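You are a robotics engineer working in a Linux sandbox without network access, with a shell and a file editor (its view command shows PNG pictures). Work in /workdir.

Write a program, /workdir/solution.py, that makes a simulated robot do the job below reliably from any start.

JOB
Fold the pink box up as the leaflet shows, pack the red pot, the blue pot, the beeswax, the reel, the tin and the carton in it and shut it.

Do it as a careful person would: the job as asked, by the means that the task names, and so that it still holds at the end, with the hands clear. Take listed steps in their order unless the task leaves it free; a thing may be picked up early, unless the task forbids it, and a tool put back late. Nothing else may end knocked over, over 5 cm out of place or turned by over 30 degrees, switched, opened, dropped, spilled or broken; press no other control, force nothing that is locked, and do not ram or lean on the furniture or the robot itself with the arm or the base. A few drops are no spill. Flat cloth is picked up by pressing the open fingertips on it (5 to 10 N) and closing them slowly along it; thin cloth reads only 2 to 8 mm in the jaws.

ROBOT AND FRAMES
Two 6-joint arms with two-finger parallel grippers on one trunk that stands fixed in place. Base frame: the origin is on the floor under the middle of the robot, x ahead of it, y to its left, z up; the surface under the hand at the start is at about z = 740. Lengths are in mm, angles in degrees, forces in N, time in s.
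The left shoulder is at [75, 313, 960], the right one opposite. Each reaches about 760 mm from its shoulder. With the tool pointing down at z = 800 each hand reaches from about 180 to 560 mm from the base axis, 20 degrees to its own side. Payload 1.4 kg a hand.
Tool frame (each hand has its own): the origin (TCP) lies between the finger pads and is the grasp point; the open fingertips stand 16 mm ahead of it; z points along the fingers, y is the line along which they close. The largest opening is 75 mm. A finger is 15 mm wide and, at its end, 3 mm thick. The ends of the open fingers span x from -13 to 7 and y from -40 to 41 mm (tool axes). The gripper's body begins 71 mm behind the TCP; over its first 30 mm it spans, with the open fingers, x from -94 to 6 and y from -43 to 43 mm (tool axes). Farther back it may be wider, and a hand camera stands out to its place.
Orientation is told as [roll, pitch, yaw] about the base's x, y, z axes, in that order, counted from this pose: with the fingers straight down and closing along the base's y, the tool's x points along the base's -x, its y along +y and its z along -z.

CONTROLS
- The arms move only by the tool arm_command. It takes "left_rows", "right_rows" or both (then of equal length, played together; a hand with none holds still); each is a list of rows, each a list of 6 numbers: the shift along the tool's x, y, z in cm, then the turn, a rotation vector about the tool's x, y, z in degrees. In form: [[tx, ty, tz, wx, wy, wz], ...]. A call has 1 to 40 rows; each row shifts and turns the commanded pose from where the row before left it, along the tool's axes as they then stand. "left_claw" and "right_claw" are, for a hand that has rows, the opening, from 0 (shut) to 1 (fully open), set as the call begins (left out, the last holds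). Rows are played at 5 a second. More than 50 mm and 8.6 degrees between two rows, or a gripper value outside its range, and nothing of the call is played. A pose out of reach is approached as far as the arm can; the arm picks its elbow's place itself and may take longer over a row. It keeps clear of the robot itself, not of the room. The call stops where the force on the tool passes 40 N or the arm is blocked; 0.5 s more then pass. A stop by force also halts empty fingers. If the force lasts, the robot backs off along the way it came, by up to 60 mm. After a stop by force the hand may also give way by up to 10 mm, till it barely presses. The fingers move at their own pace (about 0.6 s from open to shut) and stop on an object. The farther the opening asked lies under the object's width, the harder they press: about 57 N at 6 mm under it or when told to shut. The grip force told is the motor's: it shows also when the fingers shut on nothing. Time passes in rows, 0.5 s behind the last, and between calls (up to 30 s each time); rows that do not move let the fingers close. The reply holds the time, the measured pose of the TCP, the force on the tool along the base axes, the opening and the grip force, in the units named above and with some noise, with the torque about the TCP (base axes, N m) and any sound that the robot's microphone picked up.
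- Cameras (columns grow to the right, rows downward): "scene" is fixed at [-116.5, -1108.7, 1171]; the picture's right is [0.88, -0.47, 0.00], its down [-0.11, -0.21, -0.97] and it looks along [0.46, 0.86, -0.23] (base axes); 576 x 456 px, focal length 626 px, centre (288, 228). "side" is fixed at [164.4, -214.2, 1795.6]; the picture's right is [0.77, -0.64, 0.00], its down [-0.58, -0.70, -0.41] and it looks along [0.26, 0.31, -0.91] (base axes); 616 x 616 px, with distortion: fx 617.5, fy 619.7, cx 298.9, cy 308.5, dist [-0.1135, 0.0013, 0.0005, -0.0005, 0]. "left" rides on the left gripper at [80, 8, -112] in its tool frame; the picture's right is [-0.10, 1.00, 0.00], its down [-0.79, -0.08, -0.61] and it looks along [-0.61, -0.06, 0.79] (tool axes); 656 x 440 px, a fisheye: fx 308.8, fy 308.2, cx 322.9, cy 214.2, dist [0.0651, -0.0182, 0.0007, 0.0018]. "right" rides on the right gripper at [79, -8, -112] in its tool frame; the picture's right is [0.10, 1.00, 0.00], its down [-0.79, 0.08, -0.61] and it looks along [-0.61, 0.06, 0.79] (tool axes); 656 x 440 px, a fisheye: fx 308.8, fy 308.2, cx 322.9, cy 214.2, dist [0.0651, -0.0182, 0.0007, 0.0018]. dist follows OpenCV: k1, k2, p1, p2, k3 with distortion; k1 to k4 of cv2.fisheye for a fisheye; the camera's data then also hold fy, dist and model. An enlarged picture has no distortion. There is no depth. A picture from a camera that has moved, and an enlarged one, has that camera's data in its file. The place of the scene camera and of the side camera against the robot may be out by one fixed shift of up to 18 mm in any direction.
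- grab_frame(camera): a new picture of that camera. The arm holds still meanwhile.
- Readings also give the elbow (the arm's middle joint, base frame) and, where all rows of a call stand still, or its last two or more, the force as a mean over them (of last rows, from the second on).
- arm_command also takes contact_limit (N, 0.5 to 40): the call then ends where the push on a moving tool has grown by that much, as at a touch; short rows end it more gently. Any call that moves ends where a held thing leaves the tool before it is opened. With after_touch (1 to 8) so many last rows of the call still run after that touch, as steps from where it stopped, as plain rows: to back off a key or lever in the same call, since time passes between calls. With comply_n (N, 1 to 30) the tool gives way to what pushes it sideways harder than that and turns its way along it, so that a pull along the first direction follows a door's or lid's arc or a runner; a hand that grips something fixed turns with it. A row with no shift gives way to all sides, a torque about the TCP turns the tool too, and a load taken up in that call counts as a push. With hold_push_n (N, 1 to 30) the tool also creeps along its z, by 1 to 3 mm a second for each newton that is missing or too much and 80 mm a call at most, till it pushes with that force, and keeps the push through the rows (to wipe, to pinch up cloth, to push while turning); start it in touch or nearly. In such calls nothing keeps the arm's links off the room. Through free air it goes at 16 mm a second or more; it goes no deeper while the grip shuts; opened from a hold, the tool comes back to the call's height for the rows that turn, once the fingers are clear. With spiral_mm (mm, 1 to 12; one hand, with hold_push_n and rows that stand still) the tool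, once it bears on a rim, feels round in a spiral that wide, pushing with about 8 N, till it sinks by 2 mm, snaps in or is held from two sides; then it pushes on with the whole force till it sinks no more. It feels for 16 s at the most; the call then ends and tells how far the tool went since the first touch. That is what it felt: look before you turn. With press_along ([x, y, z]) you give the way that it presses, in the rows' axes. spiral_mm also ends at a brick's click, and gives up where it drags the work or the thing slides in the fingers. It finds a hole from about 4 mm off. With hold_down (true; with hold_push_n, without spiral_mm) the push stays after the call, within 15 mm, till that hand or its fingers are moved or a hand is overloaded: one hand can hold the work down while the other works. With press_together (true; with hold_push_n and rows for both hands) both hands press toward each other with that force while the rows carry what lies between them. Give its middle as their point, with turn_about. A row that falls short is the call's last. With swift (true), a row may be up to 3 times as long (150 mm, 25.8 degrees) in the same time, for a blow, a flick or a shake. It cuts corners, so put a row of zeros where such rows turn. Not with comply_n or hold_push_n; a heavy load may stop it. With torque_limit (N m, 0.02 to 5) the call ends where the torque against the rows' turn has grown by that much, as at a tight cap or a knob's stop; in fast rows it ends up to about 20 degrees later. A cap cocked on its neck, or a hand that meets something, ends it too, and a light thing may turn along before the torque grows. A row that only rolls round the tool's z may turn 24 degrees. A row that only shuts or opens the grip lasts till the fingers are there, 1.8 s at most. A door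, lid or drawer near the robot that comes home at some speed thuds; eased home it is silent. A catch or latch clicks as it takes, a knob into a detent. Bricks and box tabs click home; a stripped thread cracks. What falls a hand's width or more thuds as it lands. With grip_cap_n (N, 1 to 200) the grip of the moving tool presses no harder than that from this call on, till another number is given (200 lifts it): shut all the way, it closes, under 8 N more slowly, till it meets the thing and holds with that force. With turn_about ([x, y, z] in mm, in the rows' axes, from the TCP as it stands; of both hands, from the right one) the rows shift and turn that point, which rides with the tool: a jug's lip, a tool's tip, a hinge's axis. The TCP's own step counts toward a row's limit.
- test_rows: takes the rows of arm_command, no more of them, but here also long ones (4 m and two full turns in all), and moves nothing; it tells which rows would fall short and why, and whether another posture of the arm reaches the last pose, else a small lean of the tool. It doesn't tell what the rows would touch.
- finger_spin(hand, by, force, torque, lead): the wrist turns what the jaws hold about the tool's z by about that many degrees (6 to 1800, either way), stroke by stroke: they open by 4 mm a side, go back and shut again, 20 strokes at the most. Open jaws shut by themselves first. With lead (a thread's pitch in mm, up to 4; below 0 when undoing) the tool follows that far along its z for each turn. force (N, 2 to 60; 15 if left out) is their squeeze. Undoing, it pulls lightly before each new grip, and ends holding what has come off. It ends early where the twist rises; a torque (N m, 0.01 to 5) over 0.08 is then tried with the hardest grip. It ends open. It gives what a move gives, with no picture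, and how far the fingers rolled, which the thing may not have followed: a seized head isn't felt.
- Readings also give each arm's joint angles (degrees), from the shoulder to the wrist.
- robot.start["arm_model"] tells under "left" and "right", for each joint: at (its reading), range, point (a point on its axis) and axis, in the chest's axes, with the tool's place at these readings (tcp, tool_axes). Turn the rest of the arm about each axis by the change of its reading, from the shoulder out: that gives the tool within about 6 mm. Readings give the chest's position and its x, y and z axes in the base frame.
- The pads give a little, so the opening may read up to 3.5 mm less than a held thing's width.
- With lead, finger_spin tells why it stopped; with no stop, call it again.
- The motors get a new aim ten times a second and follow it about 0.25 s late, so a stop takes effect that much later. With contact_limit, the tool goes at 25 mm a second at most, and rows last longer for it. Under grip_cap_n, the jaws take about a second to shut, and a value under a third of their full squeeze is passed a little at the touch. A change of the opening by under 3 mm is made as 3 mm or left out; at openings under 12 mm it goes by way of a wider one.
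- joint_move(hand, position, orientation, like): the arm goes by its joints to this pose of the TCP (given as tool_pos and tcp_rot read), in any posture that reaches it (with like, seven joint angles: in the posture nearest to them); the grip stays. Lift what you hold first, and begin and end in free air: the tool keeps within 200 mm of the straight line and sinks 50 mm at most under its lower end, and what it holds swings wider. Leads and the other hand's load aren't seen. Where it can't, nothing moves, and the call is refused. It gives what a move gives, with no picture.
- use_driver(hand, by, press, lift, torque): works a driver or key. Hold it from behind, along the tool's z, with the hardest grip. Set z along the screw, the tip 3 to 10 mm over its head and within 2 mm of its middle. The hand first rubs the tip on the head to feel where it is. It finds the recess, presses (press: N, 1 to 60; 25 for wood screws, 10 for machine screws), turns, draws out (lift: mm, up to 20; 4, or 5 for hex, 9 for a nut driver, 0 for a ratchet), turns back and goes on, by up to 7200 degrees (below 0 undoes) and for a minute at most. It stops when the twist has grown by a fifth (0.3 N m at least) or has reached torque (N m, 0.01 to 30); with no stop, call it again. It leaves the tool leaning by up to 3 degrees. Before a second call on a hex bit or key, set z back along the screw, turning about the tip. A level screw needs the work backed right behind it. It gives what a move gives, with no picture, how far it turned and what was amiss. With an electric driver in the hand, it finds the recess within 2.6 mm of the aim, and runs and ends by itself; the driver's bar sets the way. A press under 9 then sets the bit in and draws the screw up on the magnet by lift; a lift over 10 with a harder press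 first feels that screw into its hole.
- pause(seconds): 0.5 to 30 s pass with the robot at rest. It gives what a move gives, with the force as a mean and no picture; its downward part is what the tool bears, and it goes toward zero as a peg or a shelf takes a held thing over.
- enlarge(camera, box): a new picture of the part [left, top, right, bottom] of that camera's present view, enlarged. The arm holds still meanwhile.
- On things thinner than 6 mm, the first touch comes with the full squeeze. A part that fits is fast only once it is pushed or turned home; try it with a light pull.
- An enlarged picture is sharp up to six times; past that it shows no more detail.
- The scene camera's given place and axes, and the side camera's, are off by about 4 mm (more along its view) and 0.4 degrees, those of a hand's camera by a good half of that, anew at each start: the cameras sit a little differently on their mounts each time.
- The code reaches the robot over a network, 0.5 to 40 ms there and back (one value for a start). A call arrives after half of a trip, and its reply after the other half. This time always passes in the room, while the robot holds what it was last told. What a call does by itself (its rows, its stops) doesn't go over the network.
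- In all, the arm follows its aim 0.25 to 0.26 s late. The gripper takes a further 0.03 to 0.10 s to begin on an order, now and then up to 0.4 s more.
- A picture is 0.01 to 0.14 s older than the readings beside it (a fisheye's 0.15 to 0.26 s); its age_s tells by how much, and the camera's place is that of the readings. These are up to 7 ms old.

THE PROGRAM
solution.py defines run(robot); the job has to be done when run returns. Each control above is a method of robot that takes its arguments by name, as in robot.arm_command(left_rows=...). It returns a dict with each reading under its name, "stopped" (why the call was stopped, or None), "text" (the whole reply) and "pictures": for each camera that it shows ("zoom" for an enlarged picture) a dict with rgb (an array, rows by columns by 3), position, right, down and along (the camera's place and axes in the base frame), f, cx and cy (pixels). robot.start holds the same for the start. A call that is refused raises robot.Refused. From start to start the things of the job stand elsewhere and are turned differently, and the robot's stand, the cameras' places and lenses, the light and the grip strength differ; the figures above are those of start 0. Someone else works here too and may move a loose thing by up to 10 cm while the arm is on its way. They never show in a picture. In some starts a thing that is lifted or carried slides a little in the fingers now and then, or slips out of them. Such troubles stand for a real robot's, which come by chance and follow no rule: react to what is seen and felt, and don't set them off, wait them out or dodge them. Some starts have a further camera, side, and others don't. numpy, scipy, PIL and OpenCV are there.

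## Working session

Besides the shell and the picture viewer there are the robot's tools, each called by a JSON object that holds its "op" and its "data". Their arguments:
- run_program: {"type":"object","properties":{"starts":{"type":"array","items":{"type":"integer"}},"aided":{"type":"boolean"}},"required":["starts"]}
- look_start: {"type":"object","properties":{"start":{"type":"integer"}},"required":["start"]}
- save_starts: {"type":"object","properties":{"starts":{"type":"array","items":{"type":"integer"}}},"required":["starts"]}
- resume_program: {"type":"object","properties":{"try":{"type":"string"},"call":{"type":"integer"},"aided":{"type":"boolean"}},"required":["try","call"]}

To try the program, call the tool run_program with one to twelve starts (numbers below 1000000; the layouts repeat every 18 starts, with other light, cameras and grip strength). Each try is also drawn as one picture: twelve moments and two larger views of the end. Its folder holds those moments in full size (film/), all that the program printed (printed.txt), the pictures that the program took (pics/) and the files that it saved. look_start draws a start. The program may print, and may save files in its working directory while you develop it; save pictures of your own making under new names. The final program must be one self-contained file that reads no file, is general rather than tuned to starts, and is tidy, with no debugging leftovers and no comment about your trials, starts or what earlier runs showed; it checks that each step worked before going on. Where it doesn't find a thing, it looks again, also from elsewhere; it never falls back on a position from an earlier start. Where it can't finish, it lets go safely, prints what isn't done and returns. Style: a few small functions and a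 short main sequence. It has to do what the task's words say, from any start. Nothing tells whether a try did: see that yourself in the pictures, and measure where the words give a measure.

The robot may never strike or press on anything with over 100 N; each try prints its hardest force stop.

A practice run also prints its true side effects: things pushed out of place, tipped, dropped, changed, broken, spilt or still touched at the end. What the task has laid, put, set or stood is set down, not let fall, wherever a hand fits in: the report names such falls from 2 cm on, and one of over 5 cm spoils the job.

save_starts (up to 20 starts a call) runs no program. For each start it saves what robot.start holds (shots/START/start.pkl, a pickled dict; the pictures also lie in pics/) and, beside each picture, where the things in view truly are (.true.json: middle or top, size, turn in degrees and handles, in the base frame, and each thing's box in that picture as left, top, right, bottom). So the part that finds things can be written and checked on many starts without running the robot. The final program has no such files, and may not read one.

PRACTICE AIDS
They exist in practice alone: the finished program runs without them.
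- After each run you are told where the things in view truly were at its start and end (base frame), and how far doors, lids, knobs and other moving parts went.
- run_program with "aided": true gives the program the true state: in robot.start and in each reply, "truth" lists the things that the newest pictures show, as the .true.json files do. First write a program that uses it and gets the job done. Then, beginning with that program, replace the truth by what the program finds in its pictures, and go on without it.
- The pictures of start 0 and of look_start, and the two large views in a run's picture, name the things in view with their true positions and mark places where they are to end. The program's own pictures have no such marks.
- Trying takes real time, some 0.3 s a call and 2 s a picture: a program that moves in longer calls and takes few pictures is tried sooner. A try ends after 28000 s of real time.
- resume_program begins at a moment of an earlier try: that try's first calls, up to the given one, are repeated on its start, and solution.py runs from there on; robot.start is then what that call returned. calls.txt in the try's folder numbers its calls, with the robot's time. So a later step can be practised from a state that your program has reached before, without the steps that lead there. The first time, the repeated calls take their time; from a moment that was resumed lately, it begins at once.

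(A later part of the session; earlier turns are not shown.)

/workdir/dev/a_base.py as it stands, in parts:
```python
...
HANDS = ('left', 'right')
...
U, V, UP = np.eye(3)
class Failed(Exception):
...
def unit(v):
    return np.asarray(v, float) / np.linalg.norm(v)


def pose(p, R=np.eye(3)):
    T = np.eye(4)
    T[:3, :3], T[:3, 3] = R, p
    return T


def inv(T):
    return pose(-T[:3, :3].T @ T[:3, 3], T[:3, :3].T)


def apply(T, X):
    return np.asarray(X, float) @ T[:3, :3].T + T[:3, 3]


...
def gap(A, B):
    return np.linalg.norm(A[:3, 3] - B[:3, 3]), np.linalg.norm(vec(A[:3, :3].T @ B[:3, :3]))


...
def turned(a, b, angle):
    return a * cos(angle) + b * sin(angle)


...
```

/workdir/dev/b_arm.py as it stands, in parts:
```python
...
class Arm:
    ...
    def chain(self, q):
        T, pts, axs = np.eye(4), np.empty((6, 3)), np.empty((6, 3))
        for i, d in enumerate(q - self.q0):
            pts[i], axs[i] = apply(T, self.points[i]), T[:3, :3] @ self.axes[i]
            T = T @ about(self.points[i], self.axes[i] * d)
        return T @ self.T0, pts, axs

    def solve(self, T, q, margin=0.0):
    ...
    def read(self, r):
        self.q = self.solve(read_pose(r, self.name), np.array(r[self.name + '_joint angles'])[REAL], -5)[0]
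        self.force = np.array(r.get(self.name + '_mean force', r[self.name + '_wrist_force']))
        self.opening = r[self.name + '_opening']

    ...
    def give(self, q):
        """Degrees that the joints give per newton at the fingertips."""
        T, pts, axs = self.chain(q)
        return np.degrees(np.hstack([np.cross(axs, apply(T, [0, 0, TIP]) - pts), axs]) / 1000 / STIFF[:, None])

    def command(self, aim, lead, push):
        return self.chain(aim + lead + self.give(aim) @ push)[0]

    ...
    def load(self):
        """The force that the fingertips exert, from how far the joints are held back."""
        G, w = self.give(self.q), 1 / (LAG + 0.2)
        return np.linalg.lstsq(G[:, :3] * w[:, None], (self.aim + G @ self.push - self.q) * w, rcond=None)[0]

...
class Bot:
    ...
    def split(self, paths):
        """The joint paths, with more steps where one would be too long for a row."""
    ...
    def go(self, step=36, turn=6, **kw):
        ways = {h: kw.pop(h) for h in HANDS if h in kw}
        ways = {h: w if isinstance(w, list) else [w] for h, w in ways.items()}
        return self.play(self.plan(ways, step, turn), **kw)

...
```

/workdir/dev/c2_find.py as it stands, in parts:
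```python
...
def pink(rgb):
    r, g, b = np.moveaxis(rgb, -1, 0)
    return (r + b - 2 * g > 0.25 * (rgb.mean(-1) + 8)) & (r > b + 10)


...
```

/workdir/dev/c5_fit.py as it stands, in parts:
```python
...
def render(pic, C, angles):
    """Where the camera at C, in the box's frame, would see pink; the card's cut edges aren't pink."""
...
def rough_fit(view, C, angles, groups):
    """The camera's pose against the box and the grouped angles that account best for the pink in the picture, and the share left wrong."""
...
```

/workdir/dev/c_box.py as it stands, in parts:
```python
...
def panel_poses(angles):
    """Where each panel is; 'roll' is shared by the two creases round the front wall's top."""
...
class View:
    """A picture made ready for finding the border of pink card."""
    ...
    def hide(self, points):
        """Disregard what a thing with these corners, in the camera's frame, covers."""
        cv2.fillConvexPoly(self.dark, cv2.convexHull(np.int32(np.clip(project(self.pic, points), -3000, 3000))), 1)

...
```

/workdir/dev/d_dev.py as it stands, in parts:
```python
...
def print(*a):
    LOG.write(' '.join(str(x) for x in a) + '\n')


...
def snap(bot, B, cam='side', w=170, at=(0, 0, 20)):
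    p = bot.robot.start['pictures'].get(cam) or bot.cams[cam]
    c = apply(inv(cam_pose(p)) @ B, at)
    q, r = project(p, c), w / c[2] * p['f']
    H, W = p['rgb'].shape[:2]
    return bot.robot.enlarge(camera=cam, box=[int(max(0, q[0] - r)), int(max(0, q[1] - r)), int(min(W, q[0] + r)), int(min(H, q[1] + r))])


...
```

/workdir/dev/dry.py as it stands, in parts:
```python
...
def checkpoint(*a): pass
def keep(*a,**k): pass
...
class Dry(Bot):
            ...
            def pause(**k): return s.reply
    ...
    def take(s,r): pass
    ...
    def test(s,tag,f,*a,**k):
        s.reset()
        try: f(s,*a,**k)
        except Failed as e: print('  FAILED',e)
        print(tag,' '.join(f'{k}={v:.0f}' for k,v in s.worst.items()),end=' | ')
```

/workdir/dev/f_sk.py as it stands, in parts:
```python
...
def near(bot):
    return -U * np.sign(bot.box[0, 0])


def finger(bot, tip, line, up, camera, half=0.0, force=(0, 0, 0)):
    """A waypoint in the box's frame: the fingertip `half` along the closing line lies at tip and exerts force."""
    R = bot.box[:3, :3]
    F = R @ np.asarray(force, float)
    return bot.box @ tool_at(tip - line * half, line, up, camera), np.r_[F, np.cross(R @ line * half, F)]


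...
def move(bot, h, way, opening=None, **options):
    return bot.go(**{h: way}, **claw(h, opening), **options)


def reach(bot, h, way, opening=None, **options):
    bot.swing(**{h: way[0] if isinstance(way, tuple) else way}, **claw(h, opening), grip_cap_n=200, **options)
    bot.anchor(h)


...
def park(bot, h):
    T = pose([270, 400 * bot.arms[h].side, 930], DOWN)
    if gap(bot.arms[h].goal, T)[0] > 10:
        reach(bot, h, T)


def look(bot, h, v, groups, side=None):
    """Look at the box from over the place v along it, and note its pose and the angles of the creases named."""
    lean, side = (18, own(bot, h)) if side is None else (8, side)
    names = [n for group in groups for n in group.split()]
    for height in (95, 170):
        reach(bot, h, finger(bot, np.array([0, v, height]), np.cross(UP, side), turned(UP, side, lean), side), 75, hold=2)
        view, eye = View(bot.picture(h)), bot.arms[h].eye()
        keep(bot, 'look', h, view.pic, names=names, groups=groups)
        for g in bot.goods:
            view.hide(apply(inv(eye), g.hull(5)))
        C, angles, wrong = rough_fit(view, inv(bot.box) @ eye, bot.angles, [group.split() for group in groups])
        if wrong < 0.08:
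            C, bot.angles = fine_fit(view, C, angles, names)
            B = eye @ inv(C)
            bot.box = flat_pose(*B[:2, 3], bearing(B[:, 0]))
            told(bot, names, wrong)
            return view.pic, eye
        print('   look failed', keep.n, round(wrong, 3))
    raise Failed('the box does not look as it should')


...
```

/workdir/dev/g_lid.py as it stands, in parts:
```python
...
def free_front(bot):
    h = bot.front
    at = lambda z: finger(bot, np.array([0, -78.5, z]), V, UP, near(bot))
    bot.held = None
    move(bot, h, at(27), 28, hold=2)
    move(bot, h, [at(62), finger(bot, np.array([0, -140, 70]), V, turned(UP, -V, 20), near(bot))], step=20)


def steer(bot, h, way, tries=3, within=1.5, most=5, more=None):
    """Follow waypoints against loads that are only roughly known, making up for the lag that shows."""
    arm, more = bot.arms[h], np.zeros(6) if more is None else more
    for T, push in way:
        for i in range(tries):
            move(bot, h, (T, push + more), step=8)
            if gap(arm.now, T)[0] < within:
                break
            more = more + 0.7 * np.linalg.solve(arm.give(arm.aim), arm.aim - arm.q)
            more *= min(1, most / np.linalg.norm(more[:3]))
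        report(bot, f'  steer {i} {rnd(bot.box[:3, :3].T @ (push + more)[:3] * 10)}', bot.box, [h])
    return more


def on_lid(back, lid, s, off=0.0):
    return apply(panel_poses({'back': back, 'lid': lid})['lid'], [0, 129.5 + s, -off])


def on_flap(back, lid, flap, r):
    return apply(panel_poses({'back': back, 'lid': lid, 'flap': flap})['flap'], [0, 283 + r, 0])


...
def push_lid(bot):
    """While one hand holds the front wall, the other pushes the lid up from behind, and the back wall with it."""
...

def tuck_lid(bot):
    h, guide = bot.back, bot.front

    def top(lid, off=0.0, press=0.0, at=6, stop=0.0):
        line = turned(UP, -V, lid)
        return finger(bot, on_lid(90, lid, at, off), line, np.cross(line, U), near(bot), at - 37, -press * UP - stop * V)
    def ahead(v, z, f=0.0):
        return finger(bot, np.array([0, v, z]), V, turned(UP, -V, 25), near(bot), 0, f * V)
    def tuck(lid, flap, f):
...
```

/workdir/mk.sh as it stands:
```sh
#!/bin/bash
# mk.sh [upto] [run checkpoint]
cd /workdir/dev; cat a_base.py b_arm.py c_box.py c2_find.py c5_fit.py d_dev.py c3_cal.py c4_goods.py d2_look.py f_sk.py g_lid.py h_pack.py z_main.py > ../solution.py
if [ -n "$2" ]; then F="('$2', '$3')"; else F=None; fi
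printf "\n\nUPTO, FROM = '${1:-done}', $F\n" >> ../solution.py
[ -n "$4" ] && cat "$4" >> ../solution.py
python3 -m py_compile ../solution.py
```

View /workdir/pics/m1.png

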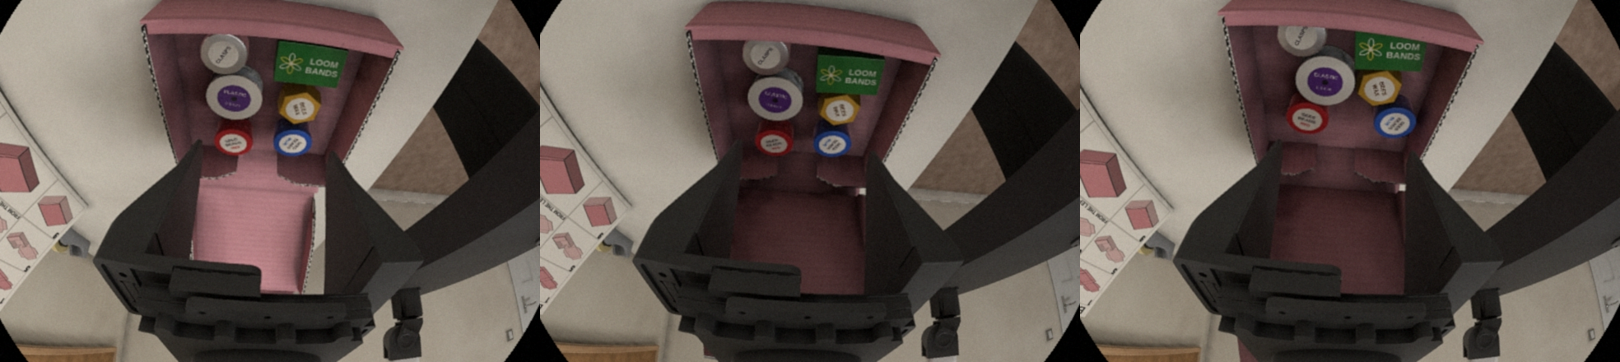

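```bash
cd /workdir; python3 - <<'EOF'
def sub(f,a,b,n=1):
    s=open('dev/'+f).read(); assert a in s,(f,a); open('dev/'+f,'w').write(s.replace(a,b,n))
def cut(s,a,b,new):
    i=s.index(a); j=s.index(b,i) if b else len(s); return s[:i]+new+s[j:]
s=open('dev/g_lid.py').read()
s=cut(s,'def steer','def on_lid','''def steer(bot, ways, tries=3):
    """Follow waypoints against loads that are only roughly known, making up for the lag that shows; gives the last waypoints as played."""
    more = {h: np.zeros(6) for h in ways}
    for step in zip(*ways.values()):
        for i in range(tries):
            played = {h: (T, push + more[h]) for h, (T, push) in zip(ways, step)}
            bot.go(step=8, **played)
            late = [h for h, (T, _) in played.items() if gap(bot.arms[h].now, T)[0] > 1.8]
            if not late:
                break
            for h in late:
                arm = bot.arms[h]
                more[h] += 0.7 * np.linalg.solve(arm.give(arm.aim), arm.aim - arm.q)
                more[h] *= min(1, 35 / gap(arm.command(arm.aim, 0, more[h]), arm.chain(arm.aim)[0])[0])
        report(bot, f'  steer {i}', bot.box, list(ways))
    return played


''')
s=cut(s,'def tuck_lid',None,'''def astride(bot, slope, back, press=2.5, stop=0.0, off=0.0):
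    """A waypoint with one finger on the lid and the other behind the back wall."""
    heel = apply(panel_poses({'back': back})['back'], [0, 81.5 + 39, 0])
    toe = min((on_lid(back, slope - back, s) for s in range(55, 90)), key=lambda p: abs(np.linalg.norm(p - heel) - 76))
    line = unit(toe - heel)
    up = np.cross(line, -U) * -1
    return finger(bot, heel + off * up, line, up, near(bot), -37.5, press * turned(UP, -V, slope) - stop * V)


def tuck_lid(bot):
    """One hand holds the lid ajar; the other bends the flap in and guides it behind the front wall as the lid goes down."""
    h, guide = bot.back, bot.front
    ahead = lambda v, z, f=0.0, lean=25: finger(bot, np.array([0, v, z]), V, turned(UP, -V, lean), near(bot), 0, f * V)

    def tuck(slope, flap, f):
        tip = on_flap(82, slope - 82, flap, 39.6)
        return ahead(tip[1] - 2, tip[2] - 9, f)

    move(bot, guide, [ahead(-123, 30, 0, 45), ahead(-84, 30, 0, 45)], 0, step=15)
    move(bot, h, finger(bot, on_lid(90, 45, 70), V, turned(UP, V, 30), near(bot), 0, 2.2 * turned(UP, -V, 135)), step=10)
    report(bot, 'over', bot.box, [h])
    move(bot, h, astride(bot, 150, 78, 2, 0, 14), 75, step=10)
    steer(bot, {h: [astride(bot, 154, 78, 2.2, 0, 6), astride(bot, 156, 80)]})
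    move(bot, guide, [ahead(-130, 35, 0, 45), ahead(-118, 85)], step=15)
    steps = ((156, 38, 0), (156, 56, 2.5), (156, 68, 4), (157, 78, 4.5), (158, 86, 4.5), (160, 92, 4.5), (162, 96, 4.5))
    last = steer(bot, {h: [astride(bot, slope, 82, 2.5, 0.6 * f) for slope, _, f in steps], guide: [tuck(*step) for step in steps]})
    steer(bot, {h: [astride(bot, slope, 82, 4, 2.7) for slope in (166, 171)]})
    report(bot, 'in', bot.box)
    move(bot, guide, [ahead(-73, 58), ahead(-120, 75)], step=10)
    report(bot, 'left', bot.box)
    for slope, back, press, stop in ((175, 85, 7, 2), (180, 89, 10, 3), (180, 90, 12, 3)):
        move(bot, h, astride(bot, slope, back, press, stop), hold=1)
        report(bot, f'push {slope}', bot.box, [h])
    checkpoint(bot, 'shut')
    move(bot, h, [pose(bot.box[:3, :3] @ d) @ bot.arms[h].now for d in (3 * V + 4 * UP, 30 * V + 70 * UP)], step=10)
    report(bot, 'off', bot.box, [h])


def shut_lid(bot):
    for _ in range(4):
        push_lid(bot)
        free_front(bot)
        tuck_lid(bot)
        park(bot, bot.back)
        bot.take(bot.robot.pause(seconds=3))
        bot.angles.update(back=88, lid=93, flap=87)
        look(bot, bot.front, 0, ['back lid', 'flap'], near(bot), 230)
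        if bot.angles['back'] + bot.angles['lid'] > 175:
            return park(bot, bot.front)
    raise Failed('the lid does not stay shut')
''')
s=s.replace("up = np.cross(line, -U) * -1","up = np.cross(line, U)")
open('dev/g_lid.py','w').write(s)
sub('f_sk.py','def look(bot, h, v, groups, side=None):','def look(bot, h, v, groups, side=None, height=95):')
sub('f_sk.py','''    for height in (95, 170):
        reach(bot, h, finger(bot, np.array([0, v, height])''','''    for z in (height, height / 2 + 122):
        reach(bot, h, finger(bot, np.array([0, v, z])''')
EOF
cat > /tmp/x2.py <<'EOF'
_steer=steer
_report=report
def report(bot,tag,B,hands=HANDS):
    bot.watch=('back','lid','flap')
    _report(bot,tag,B,hands)
    if SPY and (tag.startswith('  steer') or tag in ('in','left','off')):
        keep(bot,'spy',bot.front,snap(bot,bot.box,'scene',110,(0,-20,60))['pictures']['zoom'])
SPY=0
EOF
./mk.sh done 074 packed /tmp/x2.py; cat > /tmp/t7.py <<'EOF'
exec(open('/workdir/dev/dry.py').read())
for box in ((385,-40,0),(398,-30,5),(372,-50,-5),(385,40,180)):
    b=Dry(16 if box[2]==180 else 0,box); b.angles.update({k:90 for k in ('side+','side-','fear+','fear-','bear+','bear-','front','wing+','wing-')},roll=180,flap=50,back=34,lid=8)
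    b.test('push',push_lid); b.test('free',free_front); b.test('tuck',tuck_lid); park(b,b.back)
    b.test('look',lambda b:reach(b,b.front,finger(b,np.array([0,0,230]),np.cross(UP,near(b)),turned(UP,near(b),8),near(b)))); print()
print(apply(inv(b.box)@astride(b,156,82)[0],[[0,37.5,16],[0,-37.5,16],[0,0,-50]]),astride(b,156,82)[1])
EOF
python3 /tmp/t7.py
```

```text
push margin=9 plate=48 hands=90 off=15 rows=64 table=27 | free margin=37 plate=109 hands=90 off=12 rows=10 table=27 | tuck margin=28 plate=107 hands=81 off=33 rows=73 table=30 | look margin=5 plate=135 hands=353 off=0 rows=6 table=96 | 
push margin=9 plate=34 hands=90 off=17 rows=64 table=27 | free margin=34 plate=127 hands=90 off=13 rows=10 table=27 | tuck margin=30 plate=110 hands=81 off=33 rows=73 table=30 |   FAILED the right hand does not reach [396. -30. 986.]
look margin=99 plate=999 hands=999 off=0 rows=0 table=999 | 
push margin=10 plate=61 hands=90 off=14 rows=62 table=27 | free margin=41 plate=86 hands=90 off=11 rows=10 table=27 | tuck margin=27 plate=76 hands=81 off=34 rows=73 table=30 | look margin=8 plate=112 hands=350 off=0 rows=6 table=95 | 
push margin=13 plate=48 hands=90 off=15 rows=65 table=27 | free margin=37 plate=109 hands=90 off=12 rows=10 table=27 | tuck margin=28 plate=107 hands=81 off=33 rows=73 table=30 | look margin=5 plate=135 hands=353 off=0 rows=6 table=96 | 
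[[ -0.    24.4   78.99]
 [  0.    88.41  39.91]
 [ -0.    90.8  115.78]] [ 0.    1.02 -2.28 92.97 -0.    0.  ]
```

```bash
cd /workdir; python3 - <<'EOF'
def sub(f,a,b,n=1):
    s=open('dev/'+f).read(); assert a in s,(f,a); open('dev/'+f,'w').write(s.replace(a,b,n))
sub('f_sk.py','finger(bot, np.array([0, v, z]), np.cross(UP, side), turned(UP, side, lean), side), 75, hold=2)','finger(bot, np.array([0, v, z]) + (lean < 10) * 0.4 * (z - 95) * side, np.cross(UP, side), turned(UP, side, lean), side), 75, hold=2)')
EOF
sed -i 's/finger(b,np.array(\[0,0,230\])/finger(b,np.array([0,0,230])+54*near(b)/' /tmp/t7.py; ./mk.sh done 074 packed /tmp/x2.py; python3 /tmp/t7.py | cut -c150-
```

```text
81 off=33 rows=73 table=30 | look margin=11 plate=124 hands=338 off=0 rows=7 table=93 | 
81 off=33 rows=73 table=30 | look margin=10 plate=149 hands=341 off=0 rows=7 table=94 | 
1 off=34 rows=73 table=30 | look margin=12 plate=101 hands=330 off=0 rows=7 table=93 | 
=81 off=33 rows=73 table=30 | look margin=11 plate=124 hands=338 off=0 rows=7 table=93 | 
```

{"op": "resume_program", "data": {"try": "074_start0", "call": 596, "aided": true}}

```text
start 0: the program ran to its end; ended at 1171 s after 49 calls; force stops 0; side effects: none; picture: runs/075_start0/film.png
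truly, at the start (base frame, mm): pink box middle [386.0, -24.0, 741.0], turned 5.0 degrees; red pot middle [537.0, 235.0, 751.0], turned -177.0 degrees; pink box inside top [386.0, -22.0, 743.0], turned 5.0 degrees; blue pot middle [512.0, 352.0, 751.0], turned 20.0 degrees; beeswax middle [591.0, -194.0, 749.0], turned 19.0 degrees; reel middle [608.0, 58.0, 750.0], turned 126.0 degrees; tin middle [535.0, 51.0, 749.0], turned -180.0 degrees; carton middle [607.0, -77.0, 750.0], turned 64.0 degrees; purple t-shirt middle [447.0, 669.0, 765.0], its own corners (two of the hem, then the upper outer ends) [[380.0, 667.0, 742.0], [446.0, 644.0, 767.0], [424.0, 749.0, 741.0], [426.0, 591.0, 741.0]], the middle of its top edge [517.0, 741.0, 741.0], 20% lying open; teal peg bar middle [436.0, -528.0, 753.0], turned -87.0 degrees; pink peg bar middle [486.0, -532.0, 753.0], turned 88.0 degrees; pink box lid flap middle [360.0, 277.0, 741.0], turned to 0.0 degrees (shut 90.0, open 0.0); pink peg bar middle [536.0, -528.0, 753.0], turned -89.0 degrees; pink box inner wall middle [400.0, -183.0, 741.0], turned to 0.0 degrees (shut 90.0, open 0.0); pink box left front ear middle [295.0, -139.0, 741.0], turned to -0.0 degrees (shut 90.0, open 0.0); pink box wall top middle [398.0, -156.0, 741.0], turned to -0.0 degrees (shut 90.0, open 0.0)
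truly, at the end (base frame, mm): pink box middle [397.0, -47.0, 741.0], turned 1.0 degrees; red pot middle [423.0, 0.0, 754.0], turned -156.0 degrees; pink box inside top [397.0, -45.0, 743.0], turned 1.0 degrees; blue pot middle [365.0, -9.0, 754.0], turned 68.0 degrees; beeswax middle [366.0, -49.0, 752.0], turned 114.0 degrees; reel middle [423.0, -54.0, 753.0], turned 172.0 degrees; tin middle [431.0, -95.0, 752.0], turned -123.0 degrees; carton middle [368.0, -93.0, 753.0], turned -179.0 degrees; teal peg bar middle [436.0, -528.0, 753.0], turned -87.0 degrees; pink peg bar middle [486.0, -532.0, 753.0], turned 88.0 degrees; pink box wall top middle [398.0, -125.0, 790.0], turned to 85.6 degrees (shut 90.0, open 0.0); pink box front wall middle [398.0, -129.0, 766.0], turned to 89.4 degrees (shut 90.0, open 0.0); pink box inner wall middle [398.0, -121.0, 766.0], turned to 93.5 degrees (shut 90.0, open 0.0); pink peg bar middle [536.0, -528.0, 753.0], turned -89.0 degrees; pink box lid flap middle [398.0, -117.0, 764.0], turned to 84.9 degrees (shut 90.0, open 0.0); purple t-shirt middle [447.0, 669.0, 765.0], its own corners (two of the hem, then the upper outer ends) [[380.0, 667.0, 742.0], [446.0, 644.0, 767.0], [424.0, 749.0, 741.0], [426.0, 591.0, 741.0]], the middle of its top edge [517.0, 741.0, 741.0], 20% lying open
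truly, parts that move: pink box lid flap turns from 90 (shut) to 0 (open) degrees: 0 at the start, 0 to 102.1 on the way, 84.9 at the end; pink box inner wall turns from 90 (shut) to 0 (open) degrees: 0 at the start, 0 to 93.8 on the way, 93.5 at the end; pink box left front ear turns from 90 (shut) to 0 (open) degrees: -0 at the start, -0 to -0 on the way, -0 at the end; pink box wall top turns from 90 (shut) to 0 (open) degrees: -0 at the start, -0 to 88.4 on the way, 85.6 at the end; pink box front wall turns from 90 (shut) to 0 (open) degrees: 89.4 at the start, 89.4 to 90 on the way, 89.4 at the end; pink box right side turns from 90 (shut) to 0 (open) degrees: 89.1 at the start, 89.1 to 89.2 on the way, 89.1 at the end; pink box right back ear turns from 90 (shut) to 0 (open) degrees: 91.7 at the start, 89.4 to 91.7 on the way, 90.2 at the end; pink box left side turns from 90 (shut) to 0 (open) degrees: 90 at the start, 89.6 to 90 on the way, 89.6 at the end
```

```bash
cd /workdir; cut -c1-220 runs/075_start0/log.txt
```

```text
gripped r (0,-79,25) d(0,-1,-2) e(-1,-1,-0) F(-3,-0,-9) o9 | [396, -33, 741, 2] back=33.4
upright l (-1,56,116) d(-0,-1,-1) e(-1,1,-2) F(4,-3,-1) o0 r (0,-79,25) d(0,-1,-2) e(-1,-1,-0) F(-2,-1,-9) o9 | [397, -33, 741, 2] back=90.6 flap=49.3 lid=20.7
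over l (-1,33,100) d(-1,0,-0) e(1,5,-1) F(3,-4,-2) o0 | [397, -37, 741, 1] back=90.6 flap=49.3 lid=40.8
  steer 2 l (-1,61,65) d(-1,-2,0) e(-3,4,-2) F(3,-1,-2) o75 | [397, -37, 741, 1] back=90.6 lid=52.2
  steer 0 l (-1,58,59) d(-1,1,-0) e(0,2,0) F(3,-1,-2) o75 | [397, -37, 741, 1] back=90.6 flap=49.1 lid=60.3
  steer 2 l (-2,57,58) d(-1,0,-1) e(3,7,1) F(2,-2,-2) o75 r (1,-94,96) d(1,-1,2) e(-1,0,0) F(-2,0,-1) o0 | [397, -37, 741, 1] back=90.6 flap=49.1 lid=61.9
  steer 2 l (-1,56,59) d(-1,-0,-1) e(2,5,-1) F(2,-3,-2) o75 r (-1,-85,80) d(-1,3,-3) e(2,-2,-1) F(1,0,-1) o0 | [397, -37, 741, 1] back=90.6 flap=73.3 lid=61.8
  steer 2 l (-1,54,60) d(-0,-3,0) e(-2,2,-3) F(0,-1,-1) o75 r (-1,-82,77) d(-1,2,1) e(8,3,2) F(2,3,0) o0 | [397, -38, 741, 1] back=90.5 flap=79.3 lid=61.7
  steer 2 l (-0,53,59) d(-0,-3,-0) e(-6,0,-0) F(-0,-1,-1) o75 r (-1,-78,68) d(-1,1,-0) e(1,2,0) F(-1,2,-1) o0 | [397, -38, 741, 1] back=90.5 flap=88.4 lid=63.3
  steer 0 l (-0,55,58) d(-0,-0,-1) e(-1,1,3) F(3,-3,-2) o75 r (-1,-76,63) d(-1,-1,0) e(-1,1,-1) F(2,2,-2) o0 | [397, -38, 741, 1] back=87.7 flap=88.0 lid=67.9
  steer 0 l (0,55,58) d(0,0,1) e(3,-3,5) F(2,-3,-0) o75 r (-0,-73,57) d(-0,-1,1) e(-1,1,-0) F(-2,2,-2) o0 | [397, -37, 741, 1] back=86.9 flap=91.5 lid=70.0
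  steer 2 l (0,55,58) d(1,1,2) e(5,-1,6) F(2,-3,-2) o75 r (1,-70,49) d(1,-1,0) e(-0,-2,1) F(-1,1,-1) o0 | [398, -36, 741, 1] back=85.2 bear+=89.8 flap=92.7 lid=74.0
  steer 2 l (1,49,58) d(1,-5,4) e(-11,-0,-3) F(1,-5,-6) o75 | [398, -38, 741, 1] back=90.5 flap=98.3 lid=69.2
  steer 2 l (1,49,57) d(1,-3,6) e(-7,-0,4) F(3,-3,-6) o75 | [398, -38, 741, 1] back=90.5 flap=102.1 lid=72.1
in l (1,49,57) d(1,-3,6) e(-7,-0,4) F(3,-3,-6) o75 r (1,-73,46) d(1,-4,-3) e(-12,-3,-0) F(-0,1,-0) o0 | [398, -38, 741, 1] back=90.5 flap=102.1 lid=72.1
left l (1,43,40) d(1,-9,-11) e(1,-10,1) F(-0,1,-4) o75 r (-2,-120,73) d(-2,-0,-2) e(-1,2,3) F(-1,-0,1) o0 | [397, -46, 741, 1] back=87.3 flap=87.2 lid=92.3
push 175 l (1,42,39) d(1,-8,-9) e(-17,2,1) F(3,-4,-3) o75 | [397, -46, 741, 1] back=87.8 flap=85.0 lid=94.7
push 180 l (1,40,41) d(1,-7,-5) e(-25,5,-1) F(2,-6,-7) o75 | [397, -46, 741, 1] back=90.5 flap=88.4 lid=92.0
push 180 l (0,40,40) d(1,-6,-5) e(-22,7,-2) F(2,-6,-10) o75 | [397, -47, 741, 1] back=90.5 flap=88.4 lid=92.0
CHECKPOINT shut 639 t=1153
off l (-1,67,111) d(-1,-2,0) e(-1,3,-4) F(0,0,1) o75 | [397, -47, 741, 1] back=87.6 flap=84.9 lid=94.8
   look 1 t=1167 wrong=0.076 (395,-42,1) (397,-47,741,1,0) back=92.8/88 lid=90.8/95 flap=49.0/85
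CHECKPOINT done 645 t=1171
```

```bash
cd /workdir; cat > /tmp/ov.py <<'EOF'
exec(open('/workdir/dev/off.py').read())
from PIL import Image
# ov.py run idx... : refit kept looks and draw the model's pink border
ims=[]
for a in sys.argv[1:]:
    run,sel=a.split(':')
    for i in sel.split(','):
        k=pickle.load(open(glob.glob(f'/workdir/runs/{run}*/k{int(i):03d}_*.pkl')[0],'rb'))
        view=View(k['pic']); C=inv(k['box'])@k['C']
        for sp in k.get('hulls',[]): view.hide(apply(inv(k['C']),sp))
        C,ang,wrong=rough_fit(view,C,k['angles'],[g.split() for g in k['groups']])
        print(run,i,round(wrong,3),{n:round(ang[n]) for n in k['names']},'was',{n:round(k['angles'][n]) for n in k['names']})
        m=render(view.pic,C,ang); im=k['pic']['rgb'].copy()
        p=pink(im.astype(np.float32))
        im[(m>0)&~p&(view.dark==0)]=(0,90,255)
        im[cv2.morphologyEx(m,cv2.MORPH_GRADIENT,np.ones((2,2),np.uint8))>0]=(0,255,0)
        ims+=[k['pic']['rgb'],im]
rows=[np.hstack(ims[i:i+2]) for i in range(0,len(ims),2)]
Image.fromarray(np.vstack(rows)).save('/workdir/pics/m1.png')
EOF
sed -i "s/keep(bot, 'look', h, view.pic, names=names, groups=groups)/keep(bot, 'look', h, view.pic, names=names, groups=groups, hulls=[g.hull(5) for g in bot.goods])/" dev/f_sk.py
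python3 /tmp/ov.py 075:1
```

```text
075 1 0.082 {'back': 94, 'lid': 92, 'flap': 49} was {'back': 88, 'lid': 93, 'flap': 87}
```

View /workdir/pics/m1.png

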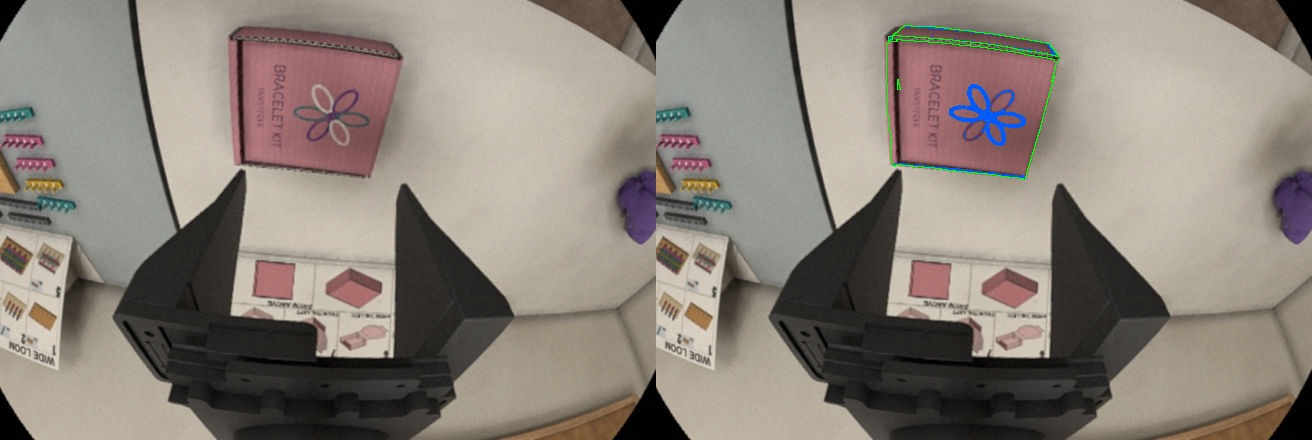

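```bash
cd /workdir; python3 - <<'EOF'
def sub(f,a,b,n=1):
    s=open('dev/'+f).read(); assert a in s,(f,a); open('dev/'+f,'w').write(s.replace(a,b,n))
def cut(s,a,b,new):
    i=s.index(a); j=s.index(b,i) if b else len(s); return s[:i]+new+s[j:]
s=open('dev/g_lid.py').read()
s=cut(s,'def tuck_lid','    checkpoint(bot, \'shut\')','''def tuck_lid(bot):
    """One hand holds the lid ajar; the other bends the flap in and guides it behind the front wall as the lid goes down."""
    h, guide, rest = bot.back, bot.front, bot.angles['flap']
    ahead = lambda v, z, force=(0, 0, 0): finger(bot, np.array([0, v, z]), V, turned(UP, -V, 42), near(bot), 0, force)

    def tuck(slope, flap, f, off=0):
        tip = on_flap(82, slope - 82, flap, 25) + (1.5 + off) * turned(V, UP, slope + flap - 90)
        return ahead(*tip[1:], f * turned(V, -UP, 180 - slope))

    move(bot, guide, [ahead(-123, 30), ahead(-84, 30)], 0, step=15)
    move(bot, h, finger(bot, on_lid(90, 45, 70), V, turned(UP, V, 30), near(bot), 0, 2.2 * turned(UP, -V, 135)), step=10)
    report(bot, 'over', bot.box, [h])
    move(bot, h, astride(bot, 150, 78, 2, 0, 14), 75, step=10)
    steer(bot, {h: [astride(bot, 154, 78, 2.2, 0, 6), astride(bot, 156, 80)]})
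    move(bot, guide, [ahead(-135, 35), ahead(-140, 120), tuck(156, rest, 0, 32), tuck(156, rest, 0, 8)], step=15)
    steps = [(156, rest, 0.5)] + [(s, flap, min(6, (flap - rest) / 8)) for s, flap in ((156, 64), (156, 76), (157, 86), (159, 95), (162, 101), (165, 101), (168, 98), (170, 95)) if flap > rest]
    steer(bot, {h: [astride(bot, slope, 82, 2.2, 0.6 * f) for slope, _, f in steps], guide: [tuck(*step) for step in steps]})
    report(bot, 'in', bot.box)
    bot.go(step=8, **{h: astride(bot, 174, 83, 6, 1), guide: ahead(-80, 62)})
    move(bot, guide, ahead(-130, 80), step=15)
    report(bot, 'left', bot.box)
    for back, press, stop in ((86, 8, 1.5), (89, 12, 2.5)):
        move(bot, h, astride(bot, 181, back, press, stop), hold=1)
        report(bot, f'push {back}', bot.box, [h])
''')
s=s.replace("""            for h in late:""","""            for h in late:""").replace('; gives the last waypoints as played','').replace("    return played\n","")
open('dev/g_lid.py','w').write(s)
sub('f_sk.py','if wrong < 0.08:',"if wrong < 0.08 + 0.06 * (angles['lid'] > 45):")
EOF
./mk.sh done 074 packed /tmp/x2.py; python3 /tmp/t7.py | cut -c100-220
python3 - <<'EOF'
exec(open('/workdir/dev/dry.py').read())
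for s,f in ((156,50),(162,101),(170,95)): print(on_flap(82,s-82,f,25), on_flap(82,s-82,f,39.6), turned(V,UP,s+f-90), on_flap(82,s-82,f,25)-apply(panel_poses({'back':82,'lid':s-82,'flap':f})['flap'],[0,308,1]))
EOF
```

```text
rows=10 table=27 | tuck margin=28 plate=107 hands=80 off=34 rows=74 table=30 | look margin=11 plate=120 hands=338 off=0 r
rows=10 table=27 | tuck margin=29 plate=110 hands=80 off=33 rows=74 table=30 | look margin=10 plate=149 hands=341 off=0 r
rows=10 table=27 | tuck margin=27 plate=76 hands=80 off=34 rows=74 table=30 | look margin=12 plate=92 hands=330 off=0 row
 rows=10 table=27 | tuck margin=28 plate=107 hands=80 off=34 rows=74 table=30 | look margin=11 plate=120 hands=338 off=0 



[  0.   -75.18 101.86] [  0.   -88.3   95.46] [ 0.   -0.44  0.9 ] [ 0.   -0.44  0.9 ]
[  0.   -62.34  71.84] [  0.   -64.12  57.34] [ 0.   -0.99  0.12] [ 0.   -0.99  0.12]
[  0.   -66.66  50.91] [  0.   -67.93  36.37] [ 0.   -1.    0.09] [ 0.   -1.    0.09]
```

{"op": "resume_program", "data": {"try": "074_start0", "call": 596, "aided": true}}

```text
start 0: the program ran to its end; ended at 1254 s after 108 calls; force stops 0; side effects: none; picture: runs/076_start0/film.png
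truly, at the start (base frame, mm): pink box middle [386.0, -24.0, 741.0], turned 5.0 degrees; red pot middle [537.0, 235.0, 751.0], turned -177.0 degrees; pink box inside top [386.0, -22.0, 743.0], turned 5.0 degrees; blue pot middle [512.0, 352.0, 751.0], turned 20.0 degrees; beeswax middle [591.0, -194.0, 749.0], turned 19.0 degrees; reel middle [608.0, 58.0, 750.0], turned 126.0 degrees; tin middle [535.0, 51.0, 749.0], turned -180.0 degrees; carton middle [607.0, -77.0, 750.0], turned 64.0 degrees; purple t-shirt middle [447.0, 669.0, 765.0], its own corners (two of the hem, then the upper outer ends) [[380.0, 667.0, 742.0], [446.0, 644.0, 767.0], [424.0, 749.0, 741.0], [426.0, 591.0, 741.0]], the middle of its top edge [517.0, 741.0, 741.0], 20% lying open; teal peg bar middle [436.0, -528.0, 753.0], turned -87.0 degrees; pink peg bar middle [486.0, -532.0, 753.0], turned 88.0 degrees; pink box lid flap middle [360.0, 277.0, 741.0], turned to 0.0 degrees (shut 90.0, open 0.0); pink peg bar middle [536.0, -528.0, 753.0], turned -89.0 degrees; pink box inner wall middle [400.0, -183.0, 741.0], turned to 0.0 degrees (shut 90.0, open 0.0); pink box left front ear middle [295.0, -139.0, 741.0], turned to -0.0 degrees (shut 90.0, open 0.0); pink box wall top middle [398.0, -156.0, 741.0], turned to -0.0 degrees (shut 90.0, open 0.0)
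truly, at the end (base frame, mm): pink box middle [394.0, -37.0, 741.0], turned -1.0 degrees; red pot middle [423.0, -18.0, 754.0], turned 163.0 degrees; pink box inside top [394.0, -35.0, 743.0], turned -1.0 degrees; blue pot middle [351.0, -17.0, 754.0], turned 64.0 degrees; beeswax middle [364.0, -50.0, 752.0], turned 109.0 degrees; reel middle [409.0, -57.0, 753.0], turned 175.0 degrees; tin middle [427.0, -93.0, 752.0], turned -118.0 degrees; carton middle [364.0, -86.0, 753.0], turned -174.0 degrees; pink box lid flap middle [394.0, 26.0, 945.0], turned to 2.5 degrees (shut 90.0, open 0.0); pink box left lid wing middle [322.0, 35.0, 851.0], turned to 89.2 degrees (shut 90.0, open 0.0); pink box lid middle [395.0, 53.0, 853.0], turned to 53.7 degrees (shut 90.0, open 0.0); pink box right lid wing middle [465.0, 34.0, 851.0], turned to 95.2 degrees (shut 90.0, open 0.0); pink box wall top middle [393.0, -116.0, 790.0], turned to 83.9 degrees (shut 90.0, open 0.0); pink box left side middle [318.0, -36.0, 766.0], turned to 91.0 degrees (shut 90.0, open 0.0); pink box left back ear middle [345.0, 42.0, 765.0], turned to 89.2 degrees (shut 90.0, open 0.0); pink box inner wall middle [393.0, -112.0, 767.0], turned to 95.2 degrees (shut 90.0, open 0.0)
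truly, parts that move: pink box lid flap turns from 90 (shut) to 0 (open) degrees: 0 at the start, -39.8 to 84.2 on the way, 2.5 at the end; pink box inner wall turns from 90 (shut) to 0 (open) degrees: 0 at the start, 0 to 95.6 on the way, 95.2 at the end; pink box left front ear turns from 90 (shut) to 0 (open) degrees: -0 at the start, -0 to -0 on the way, -0 at the end; pink box wall top turns from 90 (shut) to 0 (open) degrees: -0 at the start, -0 to 86.6 on the way, 83.9 at the end; pink box front wall turns from 90 (shut) to 0 (open) degrees: 89.4 at the start, 89.4 to 90.5 on the way, 89.4 at the end; pink box left side turns from 90 (shut) to 0 (open) degrees: 89.7 at the start, 89.6 to 91 on the way, 91 at the end; pink box right side turns from 90 (shut) to 0 (open) degrees: 89.1 at the start, 89.1 to 89.1 on the way, 89.1 at the end; pink box left back ear turns from 90 (shut) to 0 (open) degrees: 91.5 at the start, 89.2 to 133.8 on the way, 89.2 at the end
```

```bash
cd /workdir; cut -c1-220 runs/076_start0/log.txt
```

```text
gripped r (0,-79,25) d(0,-1,-2) e(-2,0,-0) F(-2,-0,-9) o9 | [397, -33, 741, 2] back=33.5
upright l (-1,56,117) d(-0,-1,0) e(-4,2,-3) F(2,-4,-1) o0 r (0,-79,25) d(0,-1,-2) e(-2,0,-0) F(-2,-1,-9) o9 | [397, -33, 741, 2] back=90.6 flap=49.3 lid=20.3
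over l (-2,33,99) d(-2,0,-1) e(1,6,-3) F(2,-5,-2) o0 | [396, -38, 741, 1] back=90.6 flap=49.3 lid=40.8
  steer 2 l (-1,61,65) d(-1,-2,-0) e(-1,5,-2) F(-1,-0,-2) o75 | [396, -38, 741, 1] back=90.6 lid=52.7
  steer 2 l (-0,59,58) d(0,1,-1) e(5,3,4) F(1,-0,-4) o75 | [397, -38, 741, 1] back=90.5 flap=49.1 lid=61.3
  steer 2 l (-0,56,58) d(-0,-0,-1) e(3,2,1) F(2,-3,-1) o75 r (-1,-77,101) d(-1,-1,-2) e(-3,3,-0) F(1,1,-1) o0 | [396, -37, 741, 1] back=87.4 flap=66.9 lid=67.1
  steer 0 l (-1,55,58) d(-1,-1,-1) e(2,3,1) F(2,-2,-2) o75 r (-1,-74,99) d(-1,-1,1) e(-2,3,1) F(-3,3,-1) o0 | [396, -37, 741, 1] back=86.7 flap=74.1 lid=67.9
  steer 2 l (1,53,61) d(1,-3,1) e(-6,0,-3) F(-1,-0,0) o75 r (-1,-67,93) d(-1,3,-0) e(1,2,3) F(1,3,-3) o0 | [396, -33, 741, 1] back=84.6 bear+=89.2 bear-=89.2 flap=82.2 lid=71.4
  steer 2 l (-0,54,58) d(-0,-2,-1) e(-6,0,-1) F(0,-2,1) o75 r (0,-66,87) d(0,1,-1) e(2,0,1) F(-1,3,-1) o0 | [397, -30, 741, 2] back=85.0 flap=81.9 lid=73.3
  steer 2 l (-2,58,58) d(-2,3,-0) e(8,4,3) F(3,-4,-1) o75 r (-1,-62,80) d(-1,3,-1) e(6,0,1) F(1,3,-0) o0 | [395, -25, 741, 2] back=85.4 flap=82.2 lid=75.6
  steer 2 l (-2,57,56) d(-1,2,0) e(4,6,1) F(2,-4,-2) o75 r (-0,-62,75) d(-0,2,3) e(5,2,1) F(1,4,-3) o0 | [396, -25, 741, 2] back=86.1 flap=79.3 lid=79.3
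  steer 2 l (-1,56,55) d(-1,2,1) e(6,7,1) F(1,-6,-3) o75 r (-0,-63,74) d(-0,2,10) e(17,4,-1) F(0,5,-11) o0 | [396, -25, 741, 2] back=86.0 flap=78.9 lid=79.5
  steer 2 l (-1,55,56) d(-1,2,4) e(2,7,1) F(2,-11,-6) o75 r (-0,-63,72) d(-0,4,16) e(30,5,-3) F(5,10,-18) o0 | [396, -25, 741, 2] back=85.9 flap=78.4 lid=79.6
  steer 2 l (-1,55,57) d(-1,2,5) e(2,6,2) F(3,-13,-12) o74 r (-0,-63,72) d(-0,5,20) e(38,9,-3) F(5,12,-21) o0 | [396, -25, 741, 2] back=85.9 flap=77.6 lid=79.7
in l (-1,55,57) d(-1,2,5) e(2,6,2) F(3,-13,-12) o74 r (-0,-63,72) d(-0,5,20) e(38,9,-3) F(5,12,-21) o0 | [396, -25, 741, 2] back=85.9 flap=77.6 lid=79.7
left l (-1,45,45) d(-1,-7,-4) e(-17,3,-6) F(2,-2,-4) o75 r (-1,-130,81) d(-1,0,1) e(1,1,2) F(2,-0,2) o0 | [395, -33, 741, 1] back=90.5 flap=35.9 lid=86.0
push 86 l (-1,45,47) d(-1,-4,2) e(-22,11,-2) F(2,-6,-9) o75 | [395, -33, 741, 1] back=90.6 flap=26.5 lid=86.7
push 89 l (-1,44,46) d(-1,-2,1) e(-20,14,-2) F(3,-8,-12) o75 | [395, -34, 741, 1] back=90.6 flap=16.5 lid=87.4
CHECKPOINT shut 643 t=1158
off l (-3,72,115) d(-2,-2,-0) e(-1,4,0) F(-1,-1,2) o75 | [395, -34, 741, 1] back=73.4 flap=35.2 lid=57.9
   look 1 t=1172 wrong=0.100 (393,-29,1) (395,-34,741,1,0) back=52.8/73 lid=50.7/52 flap=35.9/35
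gripped r (-2,-80,27) d(-2,-2,-0) e(0,1,2) F(-2,-1,-8) o9 | [395, -32, 741, 1] back=50.7 bear+=88.2 inner=95.6
upright l (-1,53,125) d(-1,-3,8) e(-14,3,-2) F(2,-4,-4) o0 r (-2,-80,27) d(-2,-2,-0) e(2,2,2) F(-1,-1,-8) o9 | [395, -32, 741, 1] flap=35.3 lid=62.7
over l (1,43,121) d(1,10,21) e(-6,12,10) F(2,-10,-10) o0 | [397, -38, 741, 1] back=61.8 flap=35.4 lid=62.1
  steer 2 l (2,54,92) d(2,-10,27) e(-50,10,-3) F(2,-13,-21) o75 | [399, -47, 741, 0] back=69.4 bear-=121.2 lid=59.0 wing-=85.5
  steer 2 l (2,46,90) d(2,-11,31) e(-62,13,-4) F(2,-13,-20) o75 | [399, -47, 741, 0] back=73.9 bear-=131.0 lid=57.6 wing+=87.6
  steer 2 l (5,47,73) d(5,-10,14) e(-31,-7,-0) F(-2,-2,-11) o75 r (-3,-77,105) d(-3,-0,-4) e(0,8,0) F(3,-0,0) o0 | [400, -61, 741, -1] back=78.5 bear+=141.7 bear-=91.9 flap=35.5 lid=56.1
  steer 2 l (5,45,72) d(5,-11,13) e(-31,-8,-1) F(-1,-1,-9) o75 r (-0,-70,97) d(-0,3,-1) e(5,-1,3) F(-0,-0,-0) o0 | [400, -61, 741, -1] back=79.1 bear+=132.8 flap=35.5 lid=56.5
  steer 2 l (5,46,68) d(5,-11,9) e(-25,-8,-3) F(-0,-1,-6) o75 r (-1,-69,94) d(-1,1,0) e(3,1,2) F(3,-0,-2) o0 | [400, -61, 741, -1] back=80.0 bear+=122.7 flap=35.5 lid=58.2
  steer 2 l (4,45,68) d(4,-11,9) e(-27,-8,-2) F(0,-2,-7) o75 r (-1,-68,87) d(-1,-0,-1) e(1,7,-2) F(0,2,-1) o0 | [400, -61, 741, -1] back=80.3 bear+=116.9 flap=39.0 lid=58.7
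  steer 2 l (4,46,68) d(4,-9,10) e(-25,-6,-2) F(0,-4,-8) o75 r (-1,-68,79) d(-1,-3,-2) e(-5,5,-5) F(-0,5,-1) o0 | [400, -61, 741, -1] back=80.2 bear+=111.3 flap=49.3 lid=59.4
  steer 2 l (4,47,69) d(4,-8,13) e(-26,-2,-0) F(1,-5,-11) o75 r (1,-66,69) d(1,-2,-3) e(-3,-3,-4) F(-2,5,1) o0 | [401, -60, 741, -1] back=80.2 bear+=105.3 flap=60.6 lid=60.1
  steer 2 l (3,46,69) d(4,-8,15) e(-27,-0,1) F(1,-8,-14) o75 r (1,-67,64) d(1,-2,-0) e(-4,-2,-3) F(-2,6,1) o0 | [401, -60, 741, 0] back=80.7 bear+=100.5 flap=63.6 lid=60.7
  steer 2 l (3,44,69) d(3,-9,17) e(-33,2,0) F(2,-10,-15) o75 r (1,-68,55) d(1,-1,-1) e(-4,-1,-0) F(-1,6,2) o0 | [401, -60, 741, 0] back=81.7 bear+=98.4 flap=69.9 lid=61.5
  steer 2 l (3,43,69) d(3,-10,17) e(-35,0,1) F(2,-9,-17) o75 r (1,-70,49) d(1,-2,-2) e(-4,-2,1) F(-3,7,4) o0 | [401, -60, 741, 0] back=82.6 bear+=95.8 flap=72.9 lid=62.5
in l (3,43,69) d(3,-10,17) e(-35,0,1) F(2,-9,-17) o75 r (1,-70,49) d(1,-2,-2) e(-4,-2,1) F(-3,7,4) o0 | [401, -60, 741, 0] back=82.6 flap=72.9 lid=62.5
left l (4,37,50) d(4,-15,1) e(-32,-4,-0) F(1,-1,-3) o75 r (-1,-131,78) d(-1,-1,-2) e(-4,-1,1) F(1,0,1) o0 | [400, -60, 741, 0] back=86.3 bear+=89.5 bear-=89.4 flap=0.6 lid=82.0
push 86 l (3,33,45) d(3,-16,0) e(-41,-1,-1) F(2,-3,-7) o75 | [400, -60, 741, 0] back=90.5 flap=-39.8 lid=86.9
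push 89 l (3,32,43) d(3,-14,-2) e(-40,-0,-1) F(1,-4,-13) o75 | [400, -60, 741, 0] back=90.2 flap=-19.9 lid=89.0
CHECKPOINT shut 697 t=1238
off l (3,60,113) d(-0,-3,0) e(-4,3,0) F(-3,4,2) o75 | [400, -60, 741, 0] back=87.6 flap=0.7 lid=84.1
   look failed 2 0.171
   look failed 3 0.152
FAILED the box does not look as it should
```

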